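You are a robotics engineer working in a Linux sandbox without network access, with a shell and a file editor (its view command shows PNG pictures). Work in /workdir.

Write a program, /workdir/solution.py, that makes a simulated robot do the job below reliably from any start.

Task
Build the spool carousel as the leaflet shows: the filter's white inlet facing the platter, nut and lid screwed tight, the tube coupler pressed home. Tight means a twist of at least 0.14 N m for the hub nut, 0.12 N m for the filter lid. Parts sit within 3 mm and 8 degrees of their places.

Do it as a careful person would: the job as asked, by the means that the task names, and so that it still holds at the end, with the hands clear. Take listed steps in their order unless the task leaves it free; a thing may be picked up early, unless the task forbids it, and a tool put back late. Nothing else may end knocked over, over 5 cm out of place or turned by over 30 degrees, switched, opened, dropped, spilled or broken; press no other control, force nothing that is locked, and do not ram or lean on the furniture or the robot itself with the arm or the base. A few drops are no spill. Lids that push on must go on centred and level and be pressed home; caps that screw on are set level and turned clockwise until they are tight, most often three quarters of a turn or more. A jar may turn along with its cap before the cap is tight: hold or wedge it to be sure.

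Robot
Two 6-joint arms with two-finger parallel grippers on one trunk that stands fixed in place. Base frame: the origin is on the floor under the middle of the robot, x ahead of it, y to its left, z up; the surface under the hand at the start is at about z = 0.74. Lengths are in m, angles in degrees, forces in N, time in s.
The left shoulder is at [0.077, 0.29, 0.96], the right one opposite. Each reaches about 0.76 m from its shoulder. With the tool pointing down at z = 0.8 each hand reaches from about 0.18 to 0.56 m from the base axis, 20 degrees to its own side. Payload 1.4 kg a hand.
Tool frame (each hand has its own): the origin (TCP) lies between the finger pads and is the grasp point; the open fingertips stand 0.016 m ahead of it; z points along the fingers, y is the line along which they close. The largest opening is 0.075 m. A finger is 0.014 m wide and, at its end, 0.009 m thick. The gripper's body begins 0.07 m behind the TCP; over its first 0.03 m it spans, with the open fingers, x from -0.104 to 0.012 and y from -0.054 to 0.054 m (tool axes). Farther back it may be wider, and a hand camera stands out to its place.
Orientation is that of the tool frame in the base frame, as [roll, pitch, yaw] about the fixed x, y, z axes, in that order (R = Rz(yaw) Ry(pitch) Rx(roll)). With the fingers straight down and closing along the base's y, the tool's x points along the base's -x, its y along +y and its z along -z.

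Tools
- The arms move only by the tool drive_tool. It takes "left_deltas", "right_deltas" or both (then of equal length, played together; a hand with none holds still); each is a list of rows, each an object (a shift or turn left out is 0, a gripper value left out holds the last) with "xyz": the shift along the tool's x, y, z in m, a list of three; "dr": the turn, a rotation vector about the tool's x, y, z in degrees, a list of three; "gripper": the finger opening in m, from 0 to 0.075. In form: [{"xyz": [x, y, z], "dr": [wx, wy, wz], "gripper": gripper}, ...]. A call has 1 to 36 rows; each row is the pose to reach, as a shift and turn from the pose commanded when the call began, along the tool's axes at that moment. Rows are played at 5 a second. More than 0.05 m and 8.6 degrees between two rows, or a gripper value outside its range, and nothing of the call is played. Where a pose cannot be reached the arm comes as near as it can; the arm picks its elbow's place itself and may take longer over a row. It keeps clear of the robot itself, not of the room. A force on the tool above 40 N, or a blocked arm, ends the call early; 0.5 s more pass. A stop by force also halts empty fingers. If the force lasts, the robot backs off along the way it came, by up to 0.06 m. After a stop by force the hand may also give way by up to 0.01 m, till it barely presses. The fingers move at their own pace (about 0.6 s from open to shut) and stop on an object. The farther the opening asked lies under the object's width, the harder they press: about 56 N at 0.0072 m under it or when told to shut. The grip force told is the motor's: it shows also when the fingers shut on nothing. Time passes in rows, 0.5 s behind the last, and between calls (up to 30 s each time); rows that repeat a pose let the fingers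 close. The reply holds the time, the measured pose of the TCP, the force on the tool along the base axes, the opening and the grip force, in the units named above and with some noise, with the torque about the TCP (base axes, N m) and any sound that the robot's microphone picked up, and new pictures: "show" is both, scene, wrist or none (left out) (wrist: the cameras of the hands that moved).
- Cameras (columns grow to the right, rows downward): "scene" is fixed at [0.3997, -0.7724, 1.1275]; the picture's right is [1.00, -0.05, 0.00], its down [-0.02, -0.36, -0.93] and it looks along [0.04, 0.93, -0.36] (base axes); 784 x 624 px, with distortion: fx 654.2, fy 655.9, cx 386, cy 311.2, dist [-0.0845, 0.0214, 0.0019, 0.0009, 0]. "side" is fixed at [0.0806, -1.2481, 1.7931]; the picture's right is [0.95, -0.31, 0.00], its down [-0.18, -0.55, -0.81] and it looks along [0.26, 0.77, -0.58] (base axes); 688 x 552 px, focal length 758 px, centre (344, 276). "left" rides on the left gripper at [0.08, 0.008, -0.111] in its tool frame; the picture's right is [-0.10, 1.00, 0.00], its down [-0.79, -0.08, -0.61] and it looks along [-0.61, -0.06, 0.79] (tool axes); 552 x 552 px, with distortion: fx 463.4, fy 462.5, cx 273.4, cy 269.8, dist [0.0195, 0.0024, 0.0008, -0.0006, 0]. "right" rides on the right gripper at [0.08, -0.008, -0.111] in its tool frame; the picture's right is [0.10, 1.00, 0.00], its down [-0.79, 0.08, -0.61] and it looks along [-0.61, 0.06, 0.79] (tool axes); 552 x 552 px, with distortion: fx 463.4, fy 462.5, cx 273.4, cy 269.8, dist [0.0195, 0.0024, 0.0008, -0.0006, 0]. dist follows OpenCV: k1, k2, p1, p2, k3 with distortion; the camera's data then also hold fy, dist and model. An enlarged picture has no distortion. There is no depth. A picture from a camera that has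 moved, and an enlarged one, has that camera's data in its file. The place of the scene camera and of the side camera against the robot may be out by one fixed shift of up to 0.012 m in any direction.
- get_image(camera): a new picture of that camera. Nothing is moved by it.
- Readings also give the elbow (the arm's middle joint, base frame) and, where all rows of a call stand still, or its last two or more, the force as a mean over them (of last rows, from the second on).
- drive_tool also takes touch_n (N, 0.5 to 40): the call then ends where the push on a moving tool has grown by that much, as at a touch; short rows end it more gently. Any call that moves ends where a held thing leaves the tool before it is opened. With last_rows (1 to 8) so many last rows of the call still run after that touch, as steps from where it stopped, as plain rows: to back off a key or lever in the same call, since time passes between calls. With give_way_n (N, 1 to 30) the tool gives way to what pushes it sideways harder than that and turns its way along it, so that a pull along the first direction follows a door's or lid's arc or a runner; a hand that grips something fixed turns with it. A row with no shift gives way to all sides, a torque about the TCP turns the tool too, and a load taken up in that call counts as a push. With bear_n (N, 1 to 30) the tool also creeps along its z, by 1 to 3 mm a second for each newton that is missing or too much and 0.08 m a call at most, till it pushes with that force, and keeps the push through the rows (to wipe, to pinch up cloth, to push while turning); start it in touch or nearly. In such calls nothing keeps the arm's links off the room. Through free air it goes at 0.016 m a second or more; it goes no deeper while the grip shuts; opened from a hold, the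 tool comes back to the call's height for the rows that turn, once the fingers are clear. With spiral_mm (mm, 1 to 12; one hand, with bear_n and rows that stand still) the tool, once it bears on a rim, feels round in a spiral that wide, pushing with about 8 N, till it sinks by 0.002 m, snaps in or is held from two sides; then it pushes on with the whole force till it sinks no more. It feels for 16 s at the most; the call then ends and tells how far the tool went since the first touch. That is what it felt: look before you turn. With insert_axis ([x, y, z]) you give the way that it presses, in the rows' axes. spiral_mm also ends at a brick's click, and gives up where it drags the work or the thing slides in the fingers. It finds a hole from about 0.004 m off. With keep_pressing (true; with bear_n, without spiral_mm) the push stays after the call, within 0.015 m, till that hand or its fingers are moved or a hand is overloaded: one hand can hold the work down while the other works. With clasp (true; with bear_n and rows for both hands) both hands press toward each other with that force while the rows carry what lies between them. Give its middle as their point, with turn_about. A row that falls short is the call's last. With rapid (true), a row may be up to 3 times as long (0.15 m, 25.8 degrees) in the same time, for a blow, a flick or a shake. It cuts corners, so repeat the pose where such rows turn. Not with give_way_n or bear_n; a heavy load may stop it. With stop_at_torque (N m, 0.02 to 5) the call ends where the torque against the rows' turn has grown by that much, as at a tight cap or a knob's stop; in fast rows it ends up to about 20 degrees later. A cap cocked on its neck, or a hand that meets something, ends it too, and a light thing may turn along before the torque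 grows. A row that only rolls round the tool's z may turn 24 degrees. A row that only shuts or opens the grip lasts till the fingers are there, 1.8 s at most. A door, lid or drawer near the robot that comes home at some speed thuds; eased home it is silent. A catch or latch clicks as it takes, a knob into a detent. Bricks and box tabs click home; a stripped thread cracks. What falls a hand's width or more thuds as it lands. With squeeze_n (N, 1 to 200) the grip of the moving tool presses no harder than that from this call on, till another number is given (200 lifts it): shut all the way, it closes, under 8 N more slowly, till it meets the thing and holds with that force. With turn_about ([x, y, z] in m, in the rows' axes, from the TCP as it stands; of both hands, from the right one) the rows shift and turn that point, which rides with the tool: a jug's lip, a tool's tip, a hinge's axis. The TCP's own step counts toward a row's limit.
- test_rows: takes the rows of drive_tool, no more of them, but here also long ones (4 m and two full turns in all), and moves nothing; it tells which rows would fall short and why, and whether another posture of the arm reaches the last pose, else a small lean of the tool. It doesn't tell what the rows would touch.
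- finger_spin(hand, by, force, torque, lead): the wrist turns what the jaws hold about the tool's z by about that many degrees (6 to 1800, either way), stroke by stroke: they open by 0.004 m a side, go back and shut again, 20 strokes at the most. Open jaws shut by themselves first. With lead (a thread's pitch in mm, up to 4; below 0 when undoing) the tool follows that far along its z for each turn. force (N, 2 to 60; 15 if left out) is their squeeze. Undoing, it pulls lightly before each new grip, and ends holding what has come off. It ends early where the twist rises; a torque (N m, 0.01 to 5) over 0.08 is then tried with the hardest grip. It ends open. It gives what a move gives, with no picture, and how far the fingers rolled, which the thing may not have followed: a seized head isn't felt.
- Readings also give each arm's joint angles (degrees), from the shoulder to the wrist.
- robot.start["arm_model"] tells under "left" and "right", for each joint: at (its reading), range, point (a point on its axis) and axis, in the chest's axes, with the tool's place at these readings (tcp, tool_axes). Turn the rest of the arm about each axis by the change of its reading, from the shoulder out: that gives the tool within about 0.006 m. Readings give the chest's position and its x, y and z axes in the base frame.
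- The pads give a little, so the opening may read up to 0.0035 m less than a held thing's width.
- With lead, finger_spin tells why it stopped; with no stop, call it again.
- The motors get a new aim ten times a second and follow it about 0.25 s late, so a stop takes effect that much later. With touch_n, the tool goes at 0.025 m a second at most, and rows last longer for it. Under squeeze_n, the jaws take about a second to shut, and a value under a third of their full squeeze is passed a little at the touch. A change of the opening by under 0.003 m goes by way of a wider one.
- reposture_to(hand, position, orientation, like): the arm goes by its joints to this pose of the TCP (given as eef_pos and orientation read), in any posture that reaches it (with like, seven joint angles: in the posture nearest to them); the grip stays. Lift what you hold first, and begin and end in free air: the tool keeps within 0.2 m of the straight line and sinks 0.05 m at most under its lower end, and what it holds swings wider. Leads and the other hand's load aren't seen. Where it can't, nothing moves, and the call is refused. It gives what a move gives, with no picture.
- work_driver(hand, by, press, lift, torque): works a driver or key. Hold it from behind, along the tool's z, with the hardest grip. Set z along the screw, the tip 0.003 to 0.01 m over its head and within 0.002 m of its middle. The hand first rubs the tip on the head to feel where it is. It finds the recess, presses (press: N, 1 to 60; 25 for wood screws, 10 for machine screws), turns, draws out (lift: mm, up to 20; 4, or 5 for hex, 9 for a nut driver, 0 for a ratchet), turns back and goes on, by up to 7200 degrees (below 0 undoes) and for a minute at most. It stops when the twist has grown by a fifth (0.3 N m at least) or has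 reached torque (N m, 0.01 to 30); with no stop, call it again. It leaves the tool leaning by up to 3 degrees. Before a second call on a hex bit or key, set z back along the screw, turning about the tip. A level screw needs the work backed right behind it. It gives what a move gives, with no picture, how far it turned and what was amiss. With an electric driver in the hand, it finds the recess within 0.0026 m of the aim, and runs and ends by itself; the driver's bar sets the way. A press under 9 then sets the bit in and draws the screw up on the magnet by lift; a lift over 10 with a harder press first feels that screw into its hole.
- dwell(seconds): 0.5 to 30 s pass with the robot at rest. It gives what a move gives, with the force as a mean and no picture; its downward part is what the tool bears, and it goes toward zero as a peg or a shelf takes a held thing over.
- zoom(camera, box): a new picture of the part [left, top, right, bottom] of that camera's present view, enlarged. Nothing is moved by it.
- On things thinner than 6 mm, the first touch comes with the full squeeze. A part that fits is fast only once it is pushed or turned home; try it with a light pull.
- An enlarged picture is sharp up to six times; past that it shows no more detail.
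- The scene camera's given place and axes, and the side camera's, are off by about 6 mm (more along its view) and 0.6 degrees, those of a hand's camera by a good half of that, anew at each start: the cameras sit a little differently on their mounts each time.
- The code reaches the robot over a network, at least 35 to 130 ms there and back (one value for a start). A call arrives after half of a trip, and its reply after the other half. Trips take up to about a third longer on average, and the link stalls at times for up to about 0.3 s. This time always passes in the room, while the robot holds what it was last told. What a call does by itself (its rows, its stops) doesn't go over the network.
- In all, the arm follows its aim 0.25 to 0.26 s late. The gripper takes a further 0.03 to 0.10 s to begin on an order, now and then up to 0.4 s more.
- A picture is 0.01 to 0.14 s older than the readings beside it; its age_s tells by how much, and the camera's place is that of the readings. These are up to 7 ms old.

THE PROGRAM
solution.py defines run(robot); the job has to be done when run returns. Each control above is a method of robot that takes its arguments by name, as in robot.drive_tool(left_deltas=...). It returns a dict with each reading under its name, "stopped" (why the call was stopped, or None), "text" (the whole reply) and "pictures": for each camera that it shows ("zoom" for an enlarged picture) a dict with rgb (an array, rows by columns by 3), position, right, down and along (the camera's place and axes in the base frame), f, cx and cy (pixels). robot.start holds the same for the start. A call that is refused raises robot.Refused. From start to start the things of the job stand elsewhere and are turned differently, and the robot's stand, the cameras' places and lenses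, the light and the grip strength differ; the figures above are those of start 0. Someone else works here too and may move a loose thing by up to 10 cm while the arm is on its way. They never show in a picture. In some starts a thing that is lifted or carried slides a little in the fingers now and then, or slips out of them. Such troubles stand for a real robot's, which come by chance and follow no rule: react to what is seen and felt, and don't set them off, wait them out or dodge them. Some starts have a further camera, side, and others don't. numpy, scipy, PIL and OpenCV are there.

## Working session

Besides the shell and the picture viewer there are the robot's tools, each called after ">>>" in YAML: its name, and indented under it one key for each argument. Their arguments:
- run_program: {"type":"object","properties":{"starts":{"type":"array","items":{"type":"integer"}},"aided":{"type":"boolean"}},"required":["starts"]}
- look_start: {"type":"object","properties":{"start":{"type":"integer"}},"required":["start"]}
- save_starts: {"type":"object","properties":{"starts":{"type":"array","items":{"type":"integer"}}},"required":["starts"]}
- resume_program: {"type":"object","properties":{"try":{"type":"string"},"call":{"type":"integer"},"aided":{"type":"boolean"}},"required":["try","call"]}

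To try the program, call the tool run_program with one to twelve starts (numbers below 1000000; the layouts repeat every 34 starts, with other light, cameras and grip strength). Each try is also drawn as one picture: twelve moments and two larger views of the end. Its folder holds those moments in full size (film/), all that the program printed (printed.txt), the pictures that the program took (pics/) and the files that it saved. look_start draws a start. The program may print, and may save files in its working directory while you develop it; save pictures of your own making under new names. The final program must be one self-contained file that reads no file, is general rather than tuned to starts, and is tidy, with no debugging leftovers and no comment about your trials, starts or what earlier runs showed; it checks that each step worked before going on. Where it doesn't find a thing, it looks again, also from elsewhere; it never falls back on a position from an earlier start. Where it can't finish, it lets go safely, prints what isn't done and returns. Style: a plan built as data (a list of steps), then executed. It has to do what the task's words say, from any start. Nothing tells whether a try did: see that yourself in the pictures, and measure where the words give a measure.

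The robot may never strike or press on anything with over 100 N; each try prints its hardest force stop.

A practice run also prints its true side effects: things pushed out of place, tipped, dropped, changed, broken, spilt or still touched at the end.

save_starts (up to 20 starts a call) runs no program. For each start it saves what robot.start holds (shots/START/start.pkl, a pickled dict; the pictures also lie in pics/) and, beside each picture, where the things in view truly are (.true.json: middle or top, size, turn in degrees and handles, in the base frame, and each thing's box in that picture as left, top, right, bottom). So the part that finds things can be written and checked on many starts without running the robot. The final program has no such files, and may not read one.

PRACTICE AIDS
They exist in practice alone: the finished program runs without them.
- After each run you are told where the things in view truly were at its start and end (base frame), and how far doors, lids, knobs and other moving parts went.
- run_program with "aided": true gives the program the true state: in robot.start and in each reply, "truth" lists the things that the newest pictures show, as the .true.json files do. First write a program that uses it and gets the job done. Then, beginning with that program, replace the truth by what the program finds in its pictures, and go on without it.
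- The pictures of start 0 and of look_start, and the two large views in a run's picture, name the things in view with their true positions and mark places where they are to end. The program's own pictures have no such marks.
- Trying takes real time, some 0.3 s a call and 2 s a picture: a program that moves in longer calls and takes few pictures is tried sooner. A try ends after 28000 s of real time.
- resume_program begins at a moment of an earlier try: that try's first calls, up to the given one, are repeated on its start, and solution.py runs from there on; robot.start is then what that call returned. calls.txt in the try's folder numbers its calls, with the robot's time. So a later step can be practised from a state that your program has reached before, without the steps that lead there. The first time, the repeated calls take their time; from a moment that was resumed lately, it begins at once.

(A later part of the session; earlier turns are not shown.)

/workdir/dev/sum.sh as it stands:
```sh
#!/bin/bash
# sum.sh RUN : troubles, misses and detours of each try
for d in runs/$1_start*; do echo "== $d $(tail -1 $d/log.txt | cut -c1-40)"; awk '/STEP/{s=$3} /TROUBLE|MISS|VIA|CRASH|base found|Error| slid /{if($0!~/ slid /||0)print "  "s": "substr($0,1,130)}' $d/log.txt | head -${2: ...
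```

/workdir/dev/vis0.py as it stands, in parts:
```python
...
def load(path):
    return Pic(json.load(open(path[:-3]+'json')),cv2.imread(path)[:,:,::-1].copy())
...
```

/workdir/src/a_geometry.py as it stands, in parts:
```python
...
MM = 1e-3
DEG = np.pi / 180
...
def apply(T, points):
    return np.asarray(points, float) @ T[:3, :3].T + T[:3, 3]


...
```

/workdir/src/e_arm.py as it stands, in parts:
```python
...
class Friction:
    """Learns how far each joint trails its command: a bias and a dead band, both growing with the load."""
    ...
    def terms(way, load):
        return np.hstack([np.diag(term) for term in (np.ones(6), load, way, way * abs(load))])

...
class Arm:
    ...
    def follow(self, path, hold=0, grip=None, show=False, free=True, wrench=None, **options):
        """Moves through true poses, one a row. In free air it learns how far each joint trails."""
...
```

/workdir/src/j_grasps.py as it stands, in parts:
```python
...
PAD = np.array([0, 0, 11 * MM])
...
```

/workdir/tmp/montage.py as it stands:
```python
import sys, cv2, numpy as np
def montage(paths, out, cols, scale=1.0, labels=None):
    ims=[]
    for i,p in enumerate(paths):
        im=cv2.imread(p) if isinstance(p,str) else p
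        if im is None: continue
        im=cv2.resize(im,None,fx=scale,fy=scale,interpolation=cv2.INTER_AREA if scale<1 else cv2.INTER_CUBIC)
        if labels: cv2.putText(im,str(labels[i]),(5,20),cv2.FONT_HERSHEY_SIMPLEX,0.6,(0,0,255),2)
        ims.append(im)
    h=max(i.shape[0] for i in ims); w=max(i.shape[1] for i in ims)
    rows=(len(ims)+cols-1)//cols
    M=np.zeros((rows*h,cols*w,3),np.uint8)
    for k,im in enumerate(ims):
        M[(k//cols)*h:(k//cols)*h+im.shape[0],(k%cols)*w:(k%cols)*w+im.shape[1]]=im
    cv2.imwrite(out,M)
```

>>> run_program:
  starts: [7,8,9,10,11,12,13,14]

```text
start 7: the program ran to its end; ended at 1123 s after 615 calls; force stops 0; side effects: none; picture: runs/027_start7/film.png
truly, at the start (base frame, m): carousel base middle [0.311, 0.026, 0.773], turned -83.0 degrees; ball cage middle [0.297, 0.376, 0.749], turned -113.0 degrees; steel ball middle [0.586, 0.131, 0.749], turned -24.0 degrees; steel ball middle [0.574, -0.046, 0.749], turned -71.0 degrees; steel ball middle [0.571, 0.071, 0.749], turned 22.0 degrees; steel ball middle [0.357, -0.225, 0.749], turned -150.0 degrees; steel ball middle [0.433, -0.231, 0.749], turned 146.0 degrees; steel ball middle [0.424, -0.019, 0.749], turned -170.0 degrees; spool platter middle [0.486, 0.322, 0.753], turned 48.0 degrees; ball bearing middle [0.516, 0.155, 0.759], turned -90.0 degrees; hub adapter middle [0.244, -0.136, 0.751], turned -87.0 degrees; brass washer middle [0.516, 0.1, 0.757], turned -90.0 degrees; filter post middle [0.516, 0.04, 0.786], turned -90.0 degrees; filter housing middle [0.433, -0.285, 0.759], turned 140.0 degrees; felt wiper middle [0.356, 0.26, 0.75], turned 179.0 degrees; hub nut middle [0.333, -0.143, 0.746], turned 178.0 degrees
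truly, at the end (base frame, m): carousel base middle [0.311, 0.026, 0.773], turned -83.0 degrees; ball cage middle [0.306, 0.06, 0.755], turned -174.0 degrees; steel ball middle [0.265, 0.055, 0.755], turned -127.0 degrees; steel ball middle [0.282, 0.094, 0.755], turned 2.0 degrees; steel ball middle [0.29, 0.022, 0.755], turned -139.0 degrees; steel ball middle [0.331, 0.026, 0.755], turned 163.0 degrees; steel ball middle [0.324, 0.098, 0.755], turned -177.0 degrees; steel ball middle [0.348, 0.064, 0.755], turned -171.0 degrees; spool platter middle [0.307, 0.06, 0.778], turned 3.0 degrees; ball bearing middle [0.307, 0.06, 0.787], turned -116.0 degrees; hub adapter middle [0.307, 0.06, 0.78], turned -155.0 degrees; brass washer middle [0.306, 0.06, 0.792], turned 161.0 degrees; filter post middle [0.322, -0.059, 0.786], turned -173.0 degrees; filter housing middle [0.321, -0.055, 0.831], turned -84.0 degrees; felt wiper middle [0.322, -0.059, 0.839], turned -30.0 degrees; hub nut middle [0.307, 0.06, 0.8], turned -110.0 degrees
The carousel is built.

start 8: the program ran to its end; ended at 2367 s after 1133 calls; force stops 0; side effects: none; picture: runs/027_start8/film.png
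truly, at the start (base frame, m): carousel base middle [0.357, 0.153, 0.773], turned -110.0 degrees; ball cage middle [0.32, 0.443, 0.749], turned 171.0 degrees; steel ball middle [0.565, 0.317, 0.749], turned 95.0 degrees; steel ball middle [0.601, 0.103, 0.755], turned -33.0 degrees; steel ball middle [0.436, -0.102, 0.749], turned 64.0 degrees; steel ball middle [0.497, -0.08, 0.749], turned 19.0 degrees; steel ball middle [0.575, 0.029, 0.755], turned 66.0 degrees; steel ball middle [0.571, -0.172, 0.749], turned 36.0 degrees; spool platter middle [0.572, 0.446, 0.753], turned -66.0 degrees; ball bearing middle [0.581, 0.249, 0.759], turned -89.0 degrees; hub adapter middle [0.296, -0.157, 0.751], turned 154.0 degrees; brass washer middle [0.582, 0.194, 0.757], turned -89.0 degrees; filter post middle [0.583, 0.134, 0.786], turned -89.0 degrees; filter housing middle [0.345, -0.032, 0.759], turned 149.0 degrees; felt wiper middle [0.503, -0.178, 0.749], turned 31.0 degrees; hub nut middle [0.6, -0.05, 0.746], turned 62.0 degrees
truly, at the end (base frame, m): carousel base middle [0.357, 0.154, 0.773], turned -110.0 degrees; ball cage middle [0.369, 0.186, 0.755], turned 144.0 degrees; steel ball middle [0.409, 0.203, 0.755], turned 60.0 degrees; steel ball middle [0.403, 0.162, 0.755], turned 32.0 degrees; steel ball middle [0.373, 0.228, 0.755], turned 142.0 degrees; steel ball middle [0.335, 0.21, 0.755], turned 172.0 degrees; steel ball middle [0.332, 0.169, 0.755], turned -7.0 degrees; steel ball middle [0.365, 0.143, 0.755], turned -93.0 degrees; spool platter middle [0.369, 0.185, 0.778], turned -50.0 degrees; ball bearing middle [0.369, 0.185, 0.787], turned 90.0 degrees; hub adapter middle [0.369, 0.185, 0.78], turned -14.0 degrees; brass washer middle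 [0.369, 0.185, 0.792], turned -19.0 degrees; filter post middle [0.328, 0.073, 0.786], turned -110.0 degrees; filter housing middle [0.329, 0.077, 0.831], turned -110.0 degrees; felt wiper middle [0.328, 0.073, 0.839], turned 46.0 degrees; hub nut middle [0.369, 0.186, 0.8], turned 78.0 degrees
Stopped: the lid is not to be seen.
Not fitted: lid, coupler.

start 9: the program ran to its end; ended at 1082 s after 603 calls; force stops 0; side effects: none; picture: runs/027_start9/film.png
truly, at the start (base frame, m): carousel base middle [0.327, -0.017, 0.773], turned -91.0 degrees; ball cage middle [0.284, 0.216, 0.749], turned -96.0 degrees; steel ball middle [0.221, -0.126, 0.749], turned 101.0 degrees; steel ball middle [0.309, -0.284, 0.749], turned -62.0 degrees; steel ball middle [0.57, 0.158, 0.749], turned -70.0 degrees; steel ball middle [0.584, -0.099, 0.749], turned 77.0 degrees; steel ball middle [0.214, -0.058, 0.749], turned -24.0 degrees; steel ball middle [0.413, -0.297, 0.749], turned -37.0 degrees; spool platter middle [0.469, 0.276, 0.753], turned -79.0 degrees; ball bearing middle [0.516, 0.105, 0.759], turned -90.0 degrees; hub adapter middle [0.305, -0.215, 0.751], turned -87.0 degrees; brass washer middle [0.516, 0.05, 0.757], turned -90.0 degrees; filter post middle [0.516, -0.01, 0.786], turned -90.0 degrees; filter housing middle [0.387, -0.2, 0.759], turned 82.0 degrees; felt wiper middle [0.447, -0.2, 0.749], turned 31.0 degrees; hub nut middle [0.228, -0.252, 0.746], turned 34.0 degrees
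truly, at the end (base frame, m): carousel base middle [0.327, -0.017, 0.773], turned -91.0 degrees; ball cage middle [0.328, 0.017, 0.755], turned -120.0 degrees; steel ball middle [0.306, 0.053, 0.755], turned 125.0 degrees; steel ball middle [0.37, 0.018, 0.755], turned -51.0 degrees; steel ball middle [0.307, -0.019, 0.755], turned -128.0 degrees; steel ball middle [0.349, -0.02, 0.755], turned 54.0 degrees; steel ball middle [0.286, 0.016, 0.755], turned 37.0 degrees; steel ball middle [0.349, 0.053, 0.755], turned 7.0 degrees; spool platter middle [0.328, 0.017, 0.778], turned -114.0 degrees; ball bearing middle [0.328, 0.017, 0.787], turned -177.0 degrees; hub adapter middle [0.328, 0.017, 0.78], turned -42.0 degrees; brass washer middle [0.327, 0.017, 0.792], turned 146.0 degrees; filter post middle [0.325, -0.103, 0.786], turned 88.0 degrees; filter housing middle [0.326, -0.099, 0.831], turned -93.0 degrees; felt wiper middle [0.325, -0.103, 0.839], turned 50.0 degrees; hub nut middle [0.328, 0.017, 0.8], turned 58.0 degrees
The carousel is built.

start 10: the program ran to its end; ended at 1168 s after 630 calls; force stops 0; side effects: none; picture: runs/027_start10/film.png
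truly, at the start (base frame, m): carousel base middle [0.315, 0.081, 0.773], turned -90.0 degrees; ball cage middle [0.297, 0.373, 0.749], turned 137.0 degrees; steel ball middle [0.564, 0.096, 0.749], turned -91.0 degrees; steel ball middle [0.207, 0.123, 0.749], turned 139.0 degrees; steel ball middle [0.317, -0.084, 0.749], turned -128.0 degrees; steel ball middle [0.533, -0.12, 0.749], turned 139.0 degrees; steel ball middle [0.365, -0.254, 0.749], turned 76.0 degrees; steel ball middle [0.37, 0.219, 0.749], turned 126.0 degrees; spool platter middle [0.462, 0.341, 0.753], turned -90.0 degrees; ball bearing middle [0.516, 0.205, 0.759], turned -90.0 degrees; hub adapter middle [0.317, -0.166, 0.751], turned -6.0 degrees; brass washer middle [0.516, 0.15, 0.757], turned -90.0 degrees; filter post middle [0.516, 0.09, 0.786], turned -90.0 degrees; filter housing middle [0.234, -0.168, 0.759], turned -175.0 degrees; felt wiper middle [0.379, -0.202, 0.749], turned 112.0 degrees; hub nut middle [0.242, -0.102, 0.746], turned -27.0 degrees
truly, at the end (base frame, m): carousel base middle [0.315, 0.081, 0.773], turned -90.0 degrees; ball cage middle [0.314, 0.115, 0.755], turned 80.0 degrees; steel ball middle [0.306, 0.074, 0.755], turned 119.0 degrees; steel ball middle [0.322, 0.156, 0.755], turned 128.0 degrees; steel ball middle [0.354, 0.13, 0.755], turned -95.0 degrees; steel ball middle [0.275, 0.101, 0.755], turned 131.0 degrees; steel ball middle [0.283, 0.141, 0.755], turned 165.0 degrees; steel ball middle [0.346, 0.088, 0.755], turned 100.0 degrees; spool platter middle [0.315, 0.115, 0.778], turned -132.0 degrees; ball bearing middle [0.315, 0.115, 0.787], turned -120.0 degrees; hub adapter middle [0.314, 0.115, 0.78], turned 88.0 degrees; brass washer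 middle [0.315, 0.115, 0.792], turned -168.0 degrees; filter post middle [0.315, -0.005, 0.786], turned 179.0 degrees; filter housing middle [0.315, -0.001, 0.831], turned -92.0 degrees; felt wiper middle [0.315, -0.005, 0.839], turned 148.0 degrees; hub nut middle [0.315, 0.115, 0.8], turned -34.0 degrees
The carousel is built.

start 11: the program ran to its end; ended at 1195 s after 662 calls; force stops 0; side effects: none; picture: runs/027_start11/film.png
truly, at the start (base frame, m): carousel base middle [0.306, -0.024, 0.773], turned -177.0 degrees; ball cage middle [0.295, 0.269, 0.749], turned -153.0 degrees; steel ball middle [0.486, -0.18, 0.749], turned 59.0 degrees; steel ball middle [0.3, -0.137, 0.749], turned -64.0 degrees; steel ball middle [0.263, 0.114, 0.749], turned 82.0 degrees; steel ball middle [0.445, 0.18, 0.749], turned -64.0 degrees; steel ball middle [0.394, 0.157, 0.749], turned 108.0 degrees; steel ball middle [0.377, -0.141, 0.749], turned -156.0 degrees; spool platter middle [0.502, 0.306, 0.753], turned -154.0 degrees; ball bearing middle [0.564, 0.123, 0.759], turned -92.0 degrees; hub adapter middle [0.234, -0.182, 0.751], turned 1.0 degrees; brass washer middle [0.562, 0.068, 0.757], turned -92.0 degrees; filter post middle [0.561, 0.008, 0.786], turned -92.0 degrees; filter housing middle [0.506, -0.286, 0.759], turned 123.0 degrees; felt wiper middle [0.388, -0.235, 0.749], turned 106.0 degrees; hub nut middle [0.429, -0.186, 0.746], turned -148.0 degrees
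truly, at the end (base frame, m): carousel base middle [0.305, -0.022, 0.773], turned -178.0 degrees; ball cage middle [0.339, -0.021, 0.755], turned 162.0 degrees; steel ball middle [0.3, -0.007, 0.755], turned 156.0 degrees; steel ball middle [0.379, -0.034, 0.755], turned -63.0 degrees; steel ball middle [0.37, 0.007, 0.755], turned 102.0 degrees; steel ball middle [0.348, -0.062, 0.755], turned -103.0 degrees; steel ball middle [0.308, -0.048, 0.755], turned 48.0 degrees; steel ball middle [0.331, 0.021, 0.755], turned -126.0 degrees; spool platter middle [0.339, -0.02, 0.778], turned 155.0 degrees; ball bearing middle [0.339, -0.02, 0.787], turned -151.0 degrees; hub adapter middle [0.339, -0.02, 0.78], turned -63.0 degrees; brass washer middle [0.339, -0.02, 0.792], turned 48.0 degrees; filter post middle [0.219, -0.025, 0.786], turned -179.0 degrees; filter housing middle [0.223, -0.025, 0.831], turned 179.0 degrees; felt wiper middle [0.219, -0.025, 0.839], turned 149.0 degrees; hub nut middle [0.339, -0.02, 0.8], turned -69.0 degrees
The carousel is built.

start 12: the program ran to its end; ended at 1124 s after 641 calls; force stops 0; side effects: none; picture: runs/027_start12/film.png
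truly, at the start (base frame, m): carousel base middle [0.288, 0.008, 0.773], turned -89.0 degrees; ball cage middle [0.315, 0.263, 0.749], turned -106.0 degrees; steel ball middle [0.383, -0.178, 0.749], turned -45.0 degrees; steel ball middle [0.37, -0.13, 0.749], turned 20.0 degrees; steel ball middle [0.416, -0.063, 0.749], turned -108.0 degrees; steel ball middle [0.507, 0.161, 0.749], turned -106.0 degrees; steel ball middle [0.529, -0.132, 0.755], turned -124.0 degrees; steel ball middle [0.271, -0.188, 0.749], turned 127.0 degrees; spool platter middle [0.495, 0.331, 0.753], turned -90.0 degrees; ball bearing middle [0.524, 0.104, 0.759], turned -89.0 degrees; hub adapter middle [0.275, -0.253, 0.751], turned -20.0 degrees; brass washer middle [0.525, 0.049, 0.757], turned -89.0 degrees; filter post middle [0.526, -0.011, 0.786], turned -89.0 degrees; filter housing middle [0.458, -0.214, 0.759], turned -4.0 degrees; felt wiper middle [0.42, -0.302, 0.749], turned -105.0 degrees; hub nut middle [0.245, -0.39, 0.746], turned -168.0 degrees
truly, at the end (base frame, m): carousel base middle [0.281, 0.062, 0.773], turned -90.0 degrees; ball cage middle [0.281, 0.096, 0.755], turned -140.0 degrees; steel ball middle [0.242, 0.111, 0.755], turned 16.0 degrees; steel ball middle [0.272, 0.137, 0.755], turned 127.0 degrees; steel ball middle [0.313, 0.123, 0.755], turned -64.0 degrees; steel ball middle [0.32, 0.082, 0.755], turned -124.0 degrees; steel ball middle [0.288, 0.056, 0.755], turned -176.0 degrees; steel ball middle [0.249, 0.068, 0.755], turned 137.0 degrees; spool platter middle [0.281, 0.096, 0.778], turned -135.0 degrees; ball bearing middle [0.281, 0.096, 0.787], turned 157.0 degrees; hub adapter middle [0.281, 0.096, 0.78], turned 21.0 degrees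; brass washer middle [0.281, 0.096, 0.792], turned 147.0 degrees; filter post middle [0.281, -0.024, 0.786], turned 0.0 degrees; filter housing middle [0.281, -0.02, 0.831], turned -89.0 degrees; felt wiper middle [0.281, -0.024, 0.839], turned -56.0 degrees; hub nut middle [0.281, 0.096, 0.8], turned -118.0 degrees
The carousel is built.

start 13: the program ran to its end; ended at 1413 s after 811 calls; force stops 0; side effects: none; picture: runs/027_start13/film.png
truly, at the start (base frame, m): carousel base middle [0.364, 0.084, 0.773], turned 83.0 degrees; ball cage middle [0.337, 0.404, 0.749], turned 60.0 degrees; steel ball middle [0.393, 0.238, 0.749], turned -15.0 degrees; steel ball middle [0.514, 0.205, 0.755], turned 176.0 degrees; steel ball middle [0.568, -0.235, 0.749], turned 15.0 degrees; steel ball middle [0.591, -0.1, 0.749], turned -110.0 degrees; steel ball middle [0.514, 0.113, 0.755], turned 31.0 degrees; steel ball middle [0.363, -0.187, 0.749], turned -16.0 degrees; spool platter middle [0.496, 0.395, 0.753], turned -4.0 degrees; ball bearing middle [0.566, 0.205, 0.759], turned -90.0 degrees; hub adapter middle [0.333, -0.094, 0.751], turned -101.0 degrees; brass washer middle [0.566, 0.15, 0.757], turned -90.0 degrees; filter post middle [0.566, 0.09, 0.786], turned -90.0 degrees; filter housing middle [0.403, -0.116, 0.759], turned 51.0 degrees; felt wiper middle [0.276, -0.092, 0.749], turned 93.0 degrees; hub nut middle [0.431, -0.058, 0.746], turned -94.0 degrees
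truly, at the end (base frame, m): carousel base middle [0.354, 0.09, 0.773], turned 89.0 degrees; ball cage middle [0.353, 0.057, 0.755], turned 24.0 degrees; steel ball middle [0.387, 0.033, 0.755], turned -60.0 degrees; steel ball middle [0.391, 0.074, 0.755], turned 70.0 degrees; steel ball middle [0.314, 0.04, 0.755], turned -174.0 degrees; steel ball middle [0.348, 0.014, 0.755], turned -170.0 degrees; steel ball middle [0.358, 0.099, 0.755], turned -28.0 degrees; steel ball middle [0.319, 0.082, 0.755], turned 86.0 degrees; spool platter middle [0.353, 0.056, 0.778], turned -83.0 degrees; ball bearing middle [0.353, 0.056, 0.787], turned 142.0 degrees; hub adapter middle [0.353, 0.056, 0.78], turned 44.0 degrees; brass washer middle [0.353, 0.056, 0.792], turned 87.0 degrees; filter post middle [0.356, 0.176, 0.786], turned -91.0 degrees; filter housing middle [0.356, 0.172, 0.831], turned 89.0 degrees; felt wiper middle [0.356, 0.176, 0.839], turned 80.0 degrees; hub nut middle [0.353, 0.056, 0.8], turned -31.0 degrees
The carousel is built.

start 14: the program ran to its end; ended at 1165 s after 474 calls; force stops 0; side effects: none; picture: runs/027_start14/film.png
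truly, at the start (base frame, m): carousel base middle [0.341, 0.077, 0.773], turned -93.0 degrees; ball cage middle [0.372, 0.423, 0.749], turned -88.0 degrees; steel ball middle [0.332, -0.161, 0.749], turned 151.0 degrees; steel ball middle [0.332, -0.115, 0.749], turned -170.0 degrees; steel ball middle [0.541, -0.148, 0.749], turned -19.0 degrees; steel ball middle [0.627, 0.072, 0.749], turned -159.0 degrees; steel ball middle [0.554, -0.034, 0.755], turned 43.0 degrees; steel ball middle [0.574, -0.08, 0.749], turned 121.0 degrees; spool platter middle [0.538, 0.385, 0.753], turned -7.0 degrees; ball bearing middle [0.566, 0.205, 0.759], turned -90.0 degrees; hub adapter middle [0.418, -0.172, 0.751], turned 31.0 degrees; brass washer middle [0.566, 0.15, 0.757], turned -90.0 degrees; filter post middle [0.566, 0.09, 0.786], turned -90.0 degrees; filter housing middle [0.335, -0.222, 0.759], turned 110.0 degrees; felt wiper middle [0.368, -0.105, 0.749], turned 0.0 degrees; hub nut middle [0.47, -0.097, 0.746], turned 44.0 degrees
truly, at the end (base frame, m): carousel base middle [0.341, 0.077, 0.773], turned -93.0 degrees; ball cage middle [0.343, 0.111, 0.755], turned -143.0 degrees; steel ball middle [0.376, 0.136, 0.755], turned -144.0 degrees; steel ball middle [0.381, 0.094, 0.755], turned 157.0 degrees; steel ball middle [0.304, 0.128, 0.755], turned 102.0 degrees; steel ball middle [0.627, 0.072, 0.749], turned -159.0 degrees; steel ball middle [0.338, 0.152, 0.755], turned 103.0 degrees; steel ball middle [0.31, 0.087, 0.755], turned -105.0 degrees; spool platter middle [0.538, 0.385, 0.753], turned -7.0 degrees; ball bearing middle [0.566, 0.205, 0.759], turned -90.0 degrees; hub adapter middle [0.418, -0.172, 0.751], turned 31.0 degrees; brass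 washer middle [0.566, 0.15, 0.757], turned -90.0 degrees; filter post middle [0.566, 0.09, 0.786], turned -90.0 degrees; filter housing middle [0.335, -0.222, 0.759], turned 110.0 degrees; felt wiper middle [0.368, -0.105, 0.749], turned 0.0 degrees; hub nut middle [0.47, -0.097, 0.746], turned 44.0 degrees
Stopped: the ball was not where it had been seen.
Not fitted: ball, platter, adapter, bearing, washer, nut, post, housing, felt, lid, coupler.
```

```bash
cd /workdir; dev/sum.sh 027 16; grep -E "found (lid|coupler)" runs/027_start*/log.txt | cut -c10-
```

```text
== runs/027_start10 [630] END real 1986
  bearing: [270]   MISS
== runs/027_start11 [662] END real 1922
  washer: [285]   MISS
  washer: [294]   MISS
  washer: [301]   MISS
  post: [494] TROUBLE the left arm was stopped: row 1 (row 1: the arm would meet the robot's body; short by 0.004 m and 1.0 degrees)
== runs/027_start12 [641] END real 1798
  cage: [49]   base found 0.89 (-6.1 54.6 -0.4 | -0.1 0.0 -0.7)
  cage: [49] TROUBLE the base was not where it had been
  bearing: [256]   MISS
  washer: [286]   MISS
== runs/027_start13 [811] END real 2215
  post: [496]   MISS
  post: [503]   MISS
  post: [519]   MISS
  post: [523]   base found 0.77 (-2.9 3.4 2.8 | 2.6 -0.5 4.3)
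  post: [523] TROUBLE the base was not where it had been
  post: [527]   base found 0.82 (-2.4 1.4 -1.0 | 0.7 0.2 2.2)
  post: [527] TROUBLE the base was not where it had been
  post: [540]   MISS
  post: [552]   MISS
  post: [564]   MISS
  post: [576]   MISS
  post: [588]   MISS
  post: [590] TROUBLE the post does not go in
  coupler: [770] coupler right 3.86 at 301 -298 766 yaw 17 pitch -5 VIA [ 0.3 -0.1]
== runs/027_start14 [474] END real 1458
  ball: [199] TROUBLE the ball was not where it had been seen
  ball: [259] TROUBLE the ball was not where it had been seen
  ball: [297] TROUBLE the ball was not where it had been seen
  ball: [358] TROUBLE the ball was not where it had been seen
  ball: [377] TROUBLE the ball was not where it had been seen
  ball: [393] TROUBLE the ball was not where it had been seen
  ball: [454] TROUBLE the ball was not where it had been seen
  ball: [473] TROUBLE the ball was not where it had been seen
== runs/027_start7 [615] END real 1757
  nut: [290]   MISS
== runs/027_start8 [1133] END real 3004
  ball: [175] TROUBLE the fingers did not get hold of the ball
  ball: [203] TROUBLE the fingers did not get hold of the ball
  ball: [231] TROUBLE the fingers did not get hold of the ball
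  ball: [258] TROUBLE the ball was not where it had been seen
  ball: [291] post left 9.97 at 594 131 821 yaw -1 pitch 25 VIA [ 0.3  -0.08]
  washer: [414]   MISS
  washer: [421]   MISS
  nut: [437] nut right 3.85 at 613 -51 760 yaw 29 pitch 35 VIA [0.46 0.04]
  post: [642]   MISS
  felt: [709] TROUBLE the felt stands too high
  lid: [763] TROUBLE the fingers did not get hold of the lid again
  lid: [775] TROUBLE the left arm was stopped: stopped in row 1 (left hand): the held thing left the tool; the commanded pose is now the 
  lid: [837] TROUBLE the lid was not where it had been seen
  lid: [896] TROUBLE the lid is not to be seen
  lid: [955] TROUBLE the lid is not to be seen
  lid: [1014] TROUBLE the lid is not to be seen
== runs/027_start9 [603] END real 1804
start10/log.txt:[38] found coupler 0.49 [ 389.8  -124.23  740.  ] 
start10/log.txt:[38] found lid 0.79 [379.04 -74.55 740.  ] 
start11/log.txt:[38] found coupler 0.46 [ 475.1  -372.81  740.  ] 
start11/log.txt:[56] found lid 0.51 [ 234.82 -281.39  740.  ] 
start12/log.txt:[38] found coupler 0.49 [386.82  95.7  740.  ] 
start12/log.txt:[38] found lid 0.76 [ 346.6  -231.07  740.  ] 
start13/log.txt:[38] found coupler 0.34 [ 299.62 -298.27  740.  ] 
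start13/log.txt:[38] found lid 0.75 [ 524.17 -142.13  740.  ] 
start14/log.txt:[38] found coupler 0.57 [443.29 187.49 740.  ] 
start14/log.txt:[38] found lid 0.7 [ 264.91 -149.8   740.  ] 
start7/log.txt:[38] found coupler 0.28 [ 256.05 -190.97  740.  ] 
start7/log.txt:[38] found lid 0.51 [ 418.77 -156.17  740.  ] 
start8/log.txt:[46] found coupler 0.59 [463.51 -31.13 740.  ] 
start8/log.txt:[46] found lid 0.77 [ 463.98 -203.36  740.  ] 
start9/log.txt:[38] found coupler 0.58 [ 544.42 -278.32  740.  ] 
start9/log.txt:[38] found lid 0.78 [ 570.14 -209.81  740.  ] 
```

View /workdir/runs/027_start8/film.png

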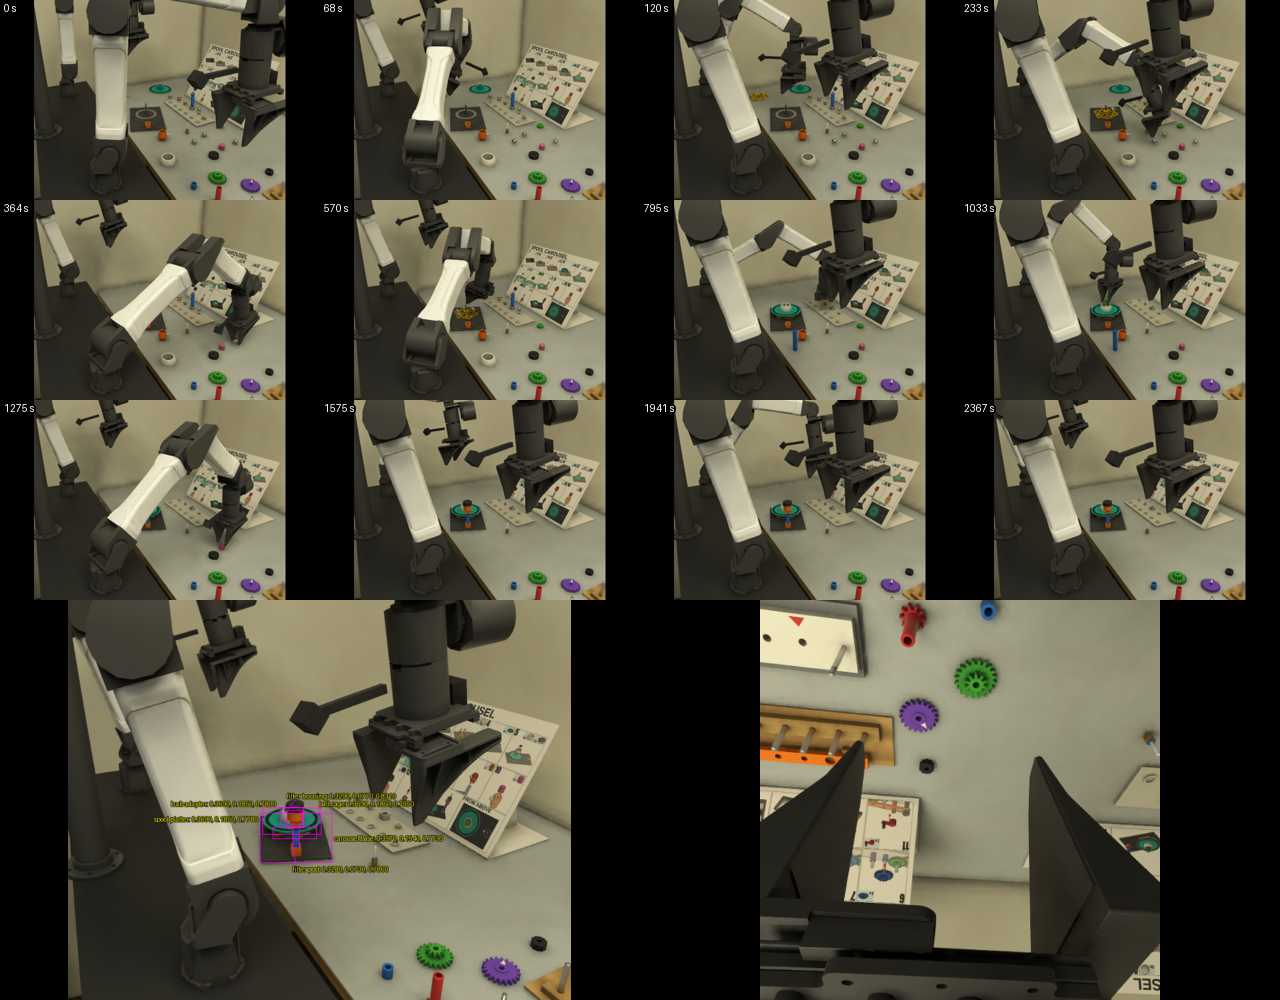

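```bash
cd /workdir && awk '/STEP felt/{f=1} f' runs/027_start8/log.txt | cut -c1-135 | grep -vE " close | base 0" | head -90
```

```text
[682] STEP felt t 1263.4
[682] felt right 3.33 at 512 -178 767 yaw 14 pitch 10 
[685]   measure felt 0.38 0.99 62 (0.1 0.3 0.2 | 0.3 0.2 1.4)
[685]   measure felt 0.49 0.99 62 (0.4 0.1 0.2 | -0.4 -0.0 -5.2)
[685]   measure felt 0.56 0.98 60 (-8.5 -2.5 10.1 | -17.2 88.5 10.9)
[685]   grasp 3.35 at 519 -179 767 yaw 19 pitch 10
[688]   measure felt 0.53 0.99 61 (0.2 0.5 0.2 | -0.2 0.0 -1.4)
[688]   measure felt 0.48 0.99 61 (1.0 0.7 -0.1 | -0.1 -0.1 1.4)
[688]   measure felt 0.55 0.99 62 (-8.3 -2.3 10.0 | -15.3 89.1 17.1)
[688]   grasp 3.36 at 519 -178 767 yaw 17 pitch 10
[693]   down [ 4.19  1.01 -4.83] q3 67
[694]   shut 18.5 22.3 [ 5.24  0.87 -4.79]
[695]   put 1.86 at 341 73 894 yaw 60 pitch 10
[697]   held 0.51 52 (-1.1 0.7 0.9 | -0.1 -1.8 -0.1)
[697]   slid 0.98 55 (-3.6 0.9 4.0 | -0.1 -0.3 -0.8)
[697]   measure housing 0.92 0.96 166 (-0.3 -1.1 -0.0 | 0.3 -0.1 -0.5)
[702]   settled [ 2.46  0.27 19.68]
[704]   held 0.99 56 (0.0 -0.1 -0.3 | 0.1 -0.1 -0.1)
[704]   measure housing 0.86 0.98 121 (0.1 1.9 -0.1 | 0.1 -0.2 -0.1)
[704]   before [ 2.54  0.49 20.35] q3 57
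[705]   sunk to 17: [ 4.23  4.84 18.67] [1.7 2.1 7.7] 
[708]   measure felt 0.72 0.87 40 (-0.8 -0.9 12.7 | 1.2 -0.3 2.6)
[709] TROUBLE the felt stands too high
[714]   measure felt 0.43 0.81 49 (0.0 0.8 -0.0 | 0.1 -0.1 -1.2)
[714]   grasp 4.64 at 339 68 869 yaw 15 pitch -4
[717]   measure felt 0.53 0.77 56 (-0.7 0.3 0.0 | -0.0 0.0 -0.2)
[717]   grasp 4.62 at 339 68 869 yaw 15 pitch -4
[718]   down [0.04 0.76 0.61] q3 91
[719]   shut 20.5 22.3 [0.06 0.87 0.95]
[722]   measure felt 0.33 0.92 39 (-0.0 -0.1 7.8 | 0.0 -0.4 -0.1)
[723] STEP lid t 1332.4
[723] lid right 1.08 at 456 -202 760 yaw 15 pitch 10 
[726]   measure lid 0.41 0.99 79 (-0.6 0.2 0.2 | -0.0 0.1 3.0)
[726]   grasp 1.09 at 463 -202 760 yaw 16 pitch 10
[729]   measure lid 0.54 0.99 80 (1.8 -0.4 0.3 | -0.0 -0.2 0.2)
[729]   grasp 1.09 at 465 -203 760 yaw 16 pitch 10
[734]   down [-1.46 -0.3   1.2 ] q3 91
[735]   shut 34.2 20.2 [-0.74 -1.35  1.23]
[736]   put 0.84 at 340 68 893 yaw -261 pitch 9
[738]   held 0.62 72 (-1.8 1.4 0.7 | -0.3 -3.8 -1.5)
[738]   slid 0.94 72 (-4.0 1.6 3.0 | -0.3 -0.8 -0.9)
[738]   measure housing 0.96 0.98 85 (-0.5 -0.5 -0.0 | -0.5 0.0 0.3)
[743]   settled [0.56 0.21 3.  ]
[745]   held 0.94 73 (0.3 -0.2 -0.4 | 0.0 -0.5 -0.3)
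[745]   measure housing 0.95 0.97 53 (0.9 -0.1 -0.1 | -0.3 0.2 -1.8)
[745]   before [-0.03  0.49  3.75] q3 57
[746]   sunk to -2: [0.76 0.81 2.79] [-1.  -1.4  8.5] 
[747]   bear 6 [1.34 1.24 2.63]
[748]   bear 3 [1.15 0.66 2.87]
[748]   range (np.int64(65), np.int64(-160)) [ 54.81  50.65  56.85  69.16  82.69 -46.55]
[749]   turn 40 at -40 [1.58 1.32 2.38] [-0.3  0.3 10.4] [-0.02  0.    0.06] 
[750]   turn 80 at -80 [2.34 0.25 2.95] [4.2 5.  7.6] [ 0.05 -0.02  0.06] 
[751]   turn 120 at -120 [ 2.88 -0.48  2.72] [3.1 3.8 7.5] [ 0.04 -0.03  0.08] 
[752]   turn 160 at -160 [ 1.79 -1.1   2.55] [2.4 1.9 7.4] [-0.01 -0.06  0.07] 
[760]   back [ -0.72  -1.56 -12.53]
[761]   shut 40.3
[763] TROUBLE the fingers did not get hold of the lid again
[768]   measure lid 0.35 0.98 43 (-0.0 -0.7 -0.0 | -0.0 -0.1 -1.4)
[768]   grasp 0.51 at 344 57 846 yaw -76 pitch -3
[771]   measure lid 0.33 0.98 45 (-0.8 0.2 0.0 | 0.0 0.0 1.1)
[771]   grasp 0.49 at 343 57 846 yaw -75 pitch -3
[772]   down [ 0.03  0.57 -0.31] q3 86
[773]   shut 18.9 1.3 [ 0.48 -1.51 -0.62]
[775] TROUBLE the left arm was stopped: stopped in row 1 (left hand): the held thing left the tool; the commanded pose is now the measu
[777] lid right 1.59 at 344 56 846 yaw -255 pitch 8 
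[780]   measure lid 0.25 0.38 41 (2.1 11.9 0.1 | 0.0 -0.2 -5.2)
[837] TROUBLE the lid was not where it had been seen
[896] TROUBLE the lid is not to be seen
[955] TROUBLE the lid is not to be seen
[1014] TROUBLE the lid is not to be seen
[1073] TROUBLE the lid is not to be seen
[1132] TROUBLE the lid is not to be seen
[1133] END real 3004
```

```bash
cd /workdir/dev && export OMP_NUM_THREADS=1 && (SRC=/workdir/old/src_027 timeout 550 python3 an18.py 027_start8 & SRC=/workdir/old/src_027 timeout 550 python3 an18.py 027_start13; wait); cd ..; sed -n '/^\[15[0-9]\]/,/^\[30[0-9]\]/p' runs/027_start8/log.txt | cut -c1-135 | grep -vE " close | base 0" | head -70
```

```text
027_start13 618 809
027_start8 ended 1132 the lid is not to be seen
027_start8 942 1132
[151]   measure ball 0.55 1.00 40 (0.7 2.0 0.1 | 0.0 -0.0 0.2)
[151]   grasp 5.40 at 587 -174 760 yaw 10 pitch 20
[154]   measure ball 0.54 1.00 40 (0.6 0.4 0.0 | 0.0 0.0 -0.0)
[154]   grasp 5.41 at 588 -173 760 yaw 10 pitch 20
[159]   down [ 1.06 -0.03  3.53] q3 56
[160]   shut 17.5 21.9 [ 1.39 -0.13  3.96]
[166]   down [0.43 0.16 3.43] q3 56
[167]   shut 17.4 21.7 [ 1.18 -0.22  4.17]
[173]   down [ 0.38 -0.16  3.17] q3 56
[174]   shut 17.5 21.4 [ 0.34 -0.67  3.81]
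[175] TROUBLE the fingers did not get hold of the ball
[177] ball right 5.78 at 587 -170 760 yaw -30 pitch 25 
[179]   measure ball 0.50 1.00 40 (0.3 -5.8 0.1 | -0.0 -0.0 0.0)
[179]   grasp 5.76 at 588 -176 760 yaw -30 pitch 25
[182]   measure ball 0.61 1.00 40 (-0.2 -0.4 -0.1 | 0.0 -0.0 0.0)
[182]   grasp 5.76 at 587 -177 760 yaw -30 pitch 25
[187]   down [-0.74 -0.38  3.85] q3 57
[188]   shut 17.6 21.5 [-0.71 -0.02  4.34]
[194]   down [0.9  0.34 4.42] q3 56
[195]   shut 17.5 21.8 [1.24 0.58 4.32]
[201]   down [0.79 0.09 4.06] q3 57
[202]   shut 17.3 21.3 [2.21 0.64 4.5 ]
[203] TROUBLE the fingers did not get hold of the ball
[205] ball right 5.94 at 589 -181 760 yaw 40 pitch 20 
[207]   measure ball 0.65 1.00 40 (0.6 1.5 0.4 | -0.0 0.0 1.0)
[207]   grasp 5.87 at 588 -171 760 yaw 41 pitch 20
[210]   measure ball 0.71 1.00 40 (-0.9 0.2 0.1 | -0.0 0.0 0.0)
[210]   grasp 5.85 at 587 -171 760 yaw 41 pitch 20
[215]   down [1.   0.7  3.38] q3 51
[216]   shut 17.4 22.5 [0.83 0.14 3.77]
[222]   down [-0.35  0.04  2.68] q3 53
[223]   shut 17.4 21.4 [ 1.02 -0.15  3.52]
[229]   down [-0.57  0.93  3.1 ] q3 52
[230]   shut 17.5 21.6 [-0.44  1.    3.5 ]
[231] TROUBLE the fingers did not get hold of the ball
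[233] ball right 6.64 at 588 -165 760 yaw -239 pitch -20 
[235]   measure ball 0.55 1.00 40 (0.7 1.2 0.1 | 0.0 0.0 0.0)
[235]   grasp 5.98 at 579 -166 760 yaw -240 pitch -20
[238]   measure ball 0.24 0.58 40 (-2.6 -1.0 0.0 | 0.0 -0.0 0.0)
[258] found ball 0.88 [ 569.03 -179.13  740.  ] 
[258] TROUBLE the ball was not where it had been seen
[260] ball right 6.08 at 568 -177 760 yaw -240 pitch -10 
[263]   measure ball 0.63 1.00 40 (1.2 1.1 0.2 | 0.0 0.0 -0.0)
[263]   grasp 5.79 at 569 -171 760 yaw -240 pitch -10
[266]   measure ball 0.63 1.00 40 (-0.5 -0.3 0.2 | 0.0 0.0 -0.0)
[266]   grasp 5.78 at 568 -171 761 yaw -240 pitch -10
[269]   down [ 0.42 -0.36  1.27] q3 49
[270]   shut 17.5 21.7 [3.64 0.78 1.38]
[271]   put 2.76 at 375 140 837 yaw -60 pitch -10
[274]   held 0.64 28 (-0.7 0.4 0.2 | -0.1 -0.4 -0.0)
[275]   measure cage 0.81 0.99 758 (-0.2 -0.0 0.1 | -0.1 0.0 0.5)
[280]   settled [1.8  1.92 3.14]
[282]   held 0.72 28 (-1.0 0.2 0.0 | -0.1 -0.6 -0.0)
[283]   measure cage 0.78 0.96 663 (0.3 0.6 0.0 | -0.1 0.1 0.3)
[283]   before [0.96 1.21 3.32] q3 45
[284]   sunk to 4: [1.09 0.46 2.28] [-0.8 -2.   5. ] 
[287]   measure ball 1.00 1.00 40 (2.1 -1.2 -0.0 | 0.6 -0.1 1.5)
[288] STEP ball t 587.5
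[291]   measure ball 0.69 1.00 40 (0.4 2.9 -0.2 | 0.0 -0.0 11.1)
[291] post left 9.97 at 594 131 821 yaw -1 pitch 25 VIA [ 0.3  -0.08]
[293]   measure post 0.78 0.91 68 (-1.4 1.0 -0.0 | 0.1 0.0 -1.2)
[293]   measure post 0.77 0.93 73 (-2.0 1.5 0.0 | 0.0 0.1 -87.6)
[293]   measure post 0.46 0.98 55 (2.9 -1.5 -0.0 | -93.4 51.6 -95.5)
[293]   grasp 1.55 at 593 132 821 yaw -3 pitch 25
[296]   measure post 0.83 0.93 72 (-1.7 -0.1 -0.0 | -0.1 -0.1 3.5)
[296]   measure post 0.82 0.94 73 (-1.8 -0.1 0.0 | -0.1 0.1 -86.5)
[296]   measure post 0.50 0.99 52 (82.9 -6.0 0.0 | -72.9 -65.3 68.5)
[296]   grasp 1.54 at 591 132 821 yaw 1 pitch 25
[298]   down [-0.86 -0.16 -0.49] q3 53
[299]   shut 10.8 27.1 [-1.   -0.   -0.55]
```

```bash
cd /workdir/dev && export OMP_NUM_THREADS=1 && grep calibration ../runs/027_start*/log.txt | cut -c14-150; cat > an24.py <<'E'
from lib import *
D,S=pickle.load(open(f'/workdir/runs/{sys.argv[1]}/follow.pkl','rb'))
a,b=map(int,sys.argv[3:5]);k=int(sys.argv[5]) if sys.argv[5:] else 1
for d in [d for d in D if d['arm']==sys.argv[2] and a<=d['n']<=b][::k]:
    print(d['n'],d['who'][1][:7].ljust(7),'err',(apply(d['P'],PAD)-apply(d['T'],PAD)).round(4)/MM,'q-want',((d['q']-d['want'])/DEG)[1:4],'cmd-q',((d['cmd']-d['q'])/DEG)[1:4],d['way'][1:4],'lead',(Friction.terms(d['way'],d['g'])@d['v']/DEG)[1:4],'q3 %.0f'%(d['q'][2]/DEG))
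E
python3 an24.py 027_start8 right 140 290 9;python3 an24.py 027_start8 right 683 762 4
```

```text
tart10/log.txt:[29] right calibration [0.5 0.6 1.  0.6 0.9 0.9 0.5 1. ] [0.95 0.94 0.93 0.95 0.94 0.93 0.95 0.92]
tart10/log.txt:[38] left calibration [0.4 0.3 0.5 0.4 0.6 0.6 0.2 0.4] [0.93 0.91 0.93 0.91 0.94 0.94 0.91 0.92]
tart11/log.txt:[29] right calibration [0.9 0.8 0.5 0.6 0.5 0.6 1.  0.7] [0.92 0.93 0.87 0.9  0.92 0.95 0.91 0.95]
tart11/log.txt:[38] left calibration [561.9   0.4   0.6   0.5   0.8   0.5] [0.6  0.95 0.85 0.92 0.89 0.93]
tart12/log.txt:[29] right calibration [0.4 0.2 0.7 0.8 1.3 0.7 0.8 0.8] [0.92 0.91 0.96 0.93 0.94 0.93 0.93 0.94]
tart12/log.txt:[38] left calibration [0.5 0.6 0.7 0.3 0.7 0.4 0.5 0.9] [0.91 0.86 0.93 0.9  0.89 0.91 0.93 0.9 ]
tart13/log.txt:[29] right calibration [0.7 0.6 0.7 0.2 0.8 0.7 0.5 0.6] [0.75 0.92 0.9  0.91 0.91 0.89 0.91 0.93]
tart13/log.txt:[38] left calibration [4.  1.1 0.5 1.1 0.6 0.6 0.9 0.6] [0.67 0.91 0.9  0.87 0.89 0.87 0.92 0.93]
tart14/log.txt:[29] right calibration [7.3 1.1 0.7 0.3 0.4 0.8 0.9 0.6] [0.62 0.95 0.92 0.94 0.93 0.96 0.92 0.94]
tart14/log.txt:[38] left calibration [0.5 0.9 0.6 0.6 0.8 0.6 0.5 0.6] [0.9  0.83 0.91 0.89 0.86 0.92 0.92 0.92]
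tart7/log.txt:[29] right calibration [0.3 1.  0.8 0.5 1.2 1.1 1.3 0.7] [0.91 0.9  0.9  0.81 0.9  0.86 0.88 0.83]
tart7/log.txt:[38] left calibration [0.6 0.7 0.7 0.9 0.5 0.9 0.7 0.5] [0.88 0.85 0.89 0.89 0.86 0.89 0.92 0.89]
tart8/log.txt:[29] right calibration [ 83.5 131.3 181.8] [0.69 0.65 0.67]
tart8/log.txt:[37] right calibration [1.  1.6 1.4 3.1 1.6 0.6 0.7] [0.77 0.63 1.   0.79 0.82 0.87 0.86]
tart8/log.txt:[46] left calibration [7.  0.7 0.4 0.5 0.7 0.3 0.4 0.3] [0.65 0.76 0.92 0.85 0.91 0.9  0.94 0.89]
tart9/log.txt:[29] right calibration [0.4 0.3 0.8 0.4 1.3 0.5 0.7 0.4] [0.95 0.94 0.92 0.94 0.95 0.93 0.94 0.86]
tart9/log.txt:[38] left calibration [0.4 0.9 0.4 0.5 0.6 1.1 0.6 0.8] [0.88 0.87 0.95 0.89 0.87 0.92 0.9  0.92]
150 approac err [-0.8  1.1  0.4] q-want [ 0.25 -0.6   0.69] cmd-q [ 0.54  0.07 -1.09] [ 1. -1. -1.] lead [ 0.77 -0.54 -0.4 ] q3 55
161 seize   err [0.3 0.  0. ] q-want [ 0.13 -0.26  0.15] cmd-q [-0.    0.16 -0.31] [0. 0. 0.] lead [ 0.14 -0.05 -0.13] q3 56
170 seize   err [1.2 0.1 3.7] q-want [-0.32 -0.14  0.22] cmd-q [ 1.71 -0.24 -0.77] [ 1. -1. -1.] lead [ 1.39 -0.43 -0.53] q3 55
181 approac err [-3.7 -1.2 -8.2] q-want [ 0.72  0.32 -0.11] cmd-q [ 0.8   0.31 -0.44] [ 1.  1. -1.] lead [ 1.51  0.67 -0.53] q3 56
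191 seize   err [-1.2 -0.4  3.6] q-want [-0.35 -0.26  0.84] cmd-q [ 1.87 -0.25 -1.48] [ 1. -1. -1.] lead [ 1.52 -0.55 -0.62] q3 57
200 seize   err [ 0.5 -0.1  5.7] q-want [-0.8   0.25  0.16] cmd-q [ 2.7  -0.81 -0.87] [ 1. -1. -1.] lead [ 1.89 -0.57 -0.7 ] q3 58
212 seize   err [-2.  -0.3  3.2] q-want [-0.12 -0.6   1.26] cmd-q [ 1.89  0.04 -1.97] [ 1. -1. -1.] lead [ 1.76 -0.6  -0.69] q3 52
221 seize   err [0.1 0.5 5.1] q-want [-0.32 -0.55  0.93] cmd-q [ 2.43  0.02 -1.71] [ 1. -1. -1.] lead [ 2.11 -0.58 -0.77] q3 52
230 seize   err [0.1 0.1 0.4] q-want [ 0.01 -0.08  0.1 ] cmd-q [ 0.98  0.11 -0.47] [0. 0. 0.] lead [ 0.99 -0.01 -0.37] q3 52
242 tour    err [ 0.2 -0.6 -4.1] q-want [ 0.88  0.19 -0.35] cmd-q [-0.46  0.27  0.5 ] [-1.  1.  1.] lead [0.42 0.52 0.13] q3 109
262 approac err [ -3.1  -1.6 -11.5] q-want [ 1.37 -0.02 -0.11] cmd-q [ 0.81 -0.51 -0.62] [ 1. -1. -1.] lead [ 2.19 -0.58 -0.71] q3 50
276 descend err [-0.8 -0.1 -6.4] q-want [ 0.67  0.21 -0.76] cmd-q [ 1.79 -0.05 -0.27] [ 1.  1. -1.] lead [ 2.45  0.21 -1.03] q3 47
684 approac err [  0.7  -0.4 -11.9] q-want [ 1.63 -0.19 -0.99] cmd-q [ 0.83 -0.54 -0.11] [ 1. -1. -1.] lead [ 2.47 -0.77 -1.08] q3 68
690 seize   err [-4.4 -1.5 -5.4] q-want [ 0.43  0.46 -0.01] cmd-q [ 2.06 -0.17 -1.08] [ 1.  1. -1.] lead [ 2.48  0.32 -1.08] q3 68
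694 seize   err [ 1.  -0.1  0. ] q-want [ 0.12 -0.2  -0.02] cmd-q [ 1.11  0.06 -0.63] [0. 0. 0.] lead [ 1.22 -0.19 -0.61] q3 66
699 insert  err [ 3.1  3.2 -6. ] q-want [ 1.02 -0.44 -0.93] cmd-q [ 1.34  0.8  -0.14] [ 1.  1. -1.] lead [ 2.36  0.38 -1.05] q3 57
705 sink    err [4.1 4.8 2. ] q-want [ 0.72 -1.77  0.14] cmd-q [ 1.64  2.13 -1.21] [ 1.  1. -1.] lead [ 2.36  0.38 -1.06] q3 57
712 park    err [ 3.3 -0.  -5.7] q-want [ 1.47  0.11 -0.37] cmd-q [-0.63  0.51  0.4 ] [-1.  1.  1.] lead [0.83 0.65 0.  ] q3 99
730 descend err [-2.9 -0.5  1. ] q-want [-0.11 -0.08  0.82] cmd-q [ 2.36  0.66 -1.77] [ 1.  1. -1.] lead [ 2.23  0.61 -0.93] q3 92
734 seize   err [-3.5 -0.9  2.9] q-want [-0.37 -0.05  1.25] cmd-q [ 2.92  0.48 -2.42] [ 1.  1. -1.] lead [ 2.55  0.47 -1.14] q3 91
739 descend err [ 2.1  2.1 -6.2] q-want [ 1.02 -0.4  -0.57] cmd-q [ 1.61 -0.14 -0.57] [ 1. -1. -1.] lead [ 2.63 -0.56 -1.14] q3 56
743 insert  err [  1.9   1.4 -10. ] q-want [ 1.41 -0.31 -0.79] cmd-q [ 1.2   0.96 -0.27] [ 1.  1. -1.] lead [ 2.63  0.67 -1.04] q3 57
749 turn    err [ 1.5  1.3 -0.5] q-want [ 0.42 -0.6   0.04] cmd-q [ 3.48  1.92 -1.63] [ 1.  1. -1.] lead [ 2.64  0.67 -1.05] q3 55
753 regrip  err [-0.1 -0.5 -6.7] q-want [ 1.04 -0.27  0.01] cmd-q [ 0.48  0.33 -0.59] [0. 0. 0.] lead [ 1.51  0.11 -0.59] q3 64
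758 regrip  err [ -0.   -1.1 -12.2] q-want [ 1.56  0.06 -0.46] cmd-q [ 1.04  0.65 -0.48] [ 1.  1. -1.] lead [ 2.6   0.73 -0.93] q3 61
762 release err [-0.3 -0.5 -5.4] q-want [ 0.61  0.11 -0.36] cmd-q [ 0.93  0.12 -0.06] [0. 0. 0.] lead [ 1.53  0.27 -0.39] q3 61
```

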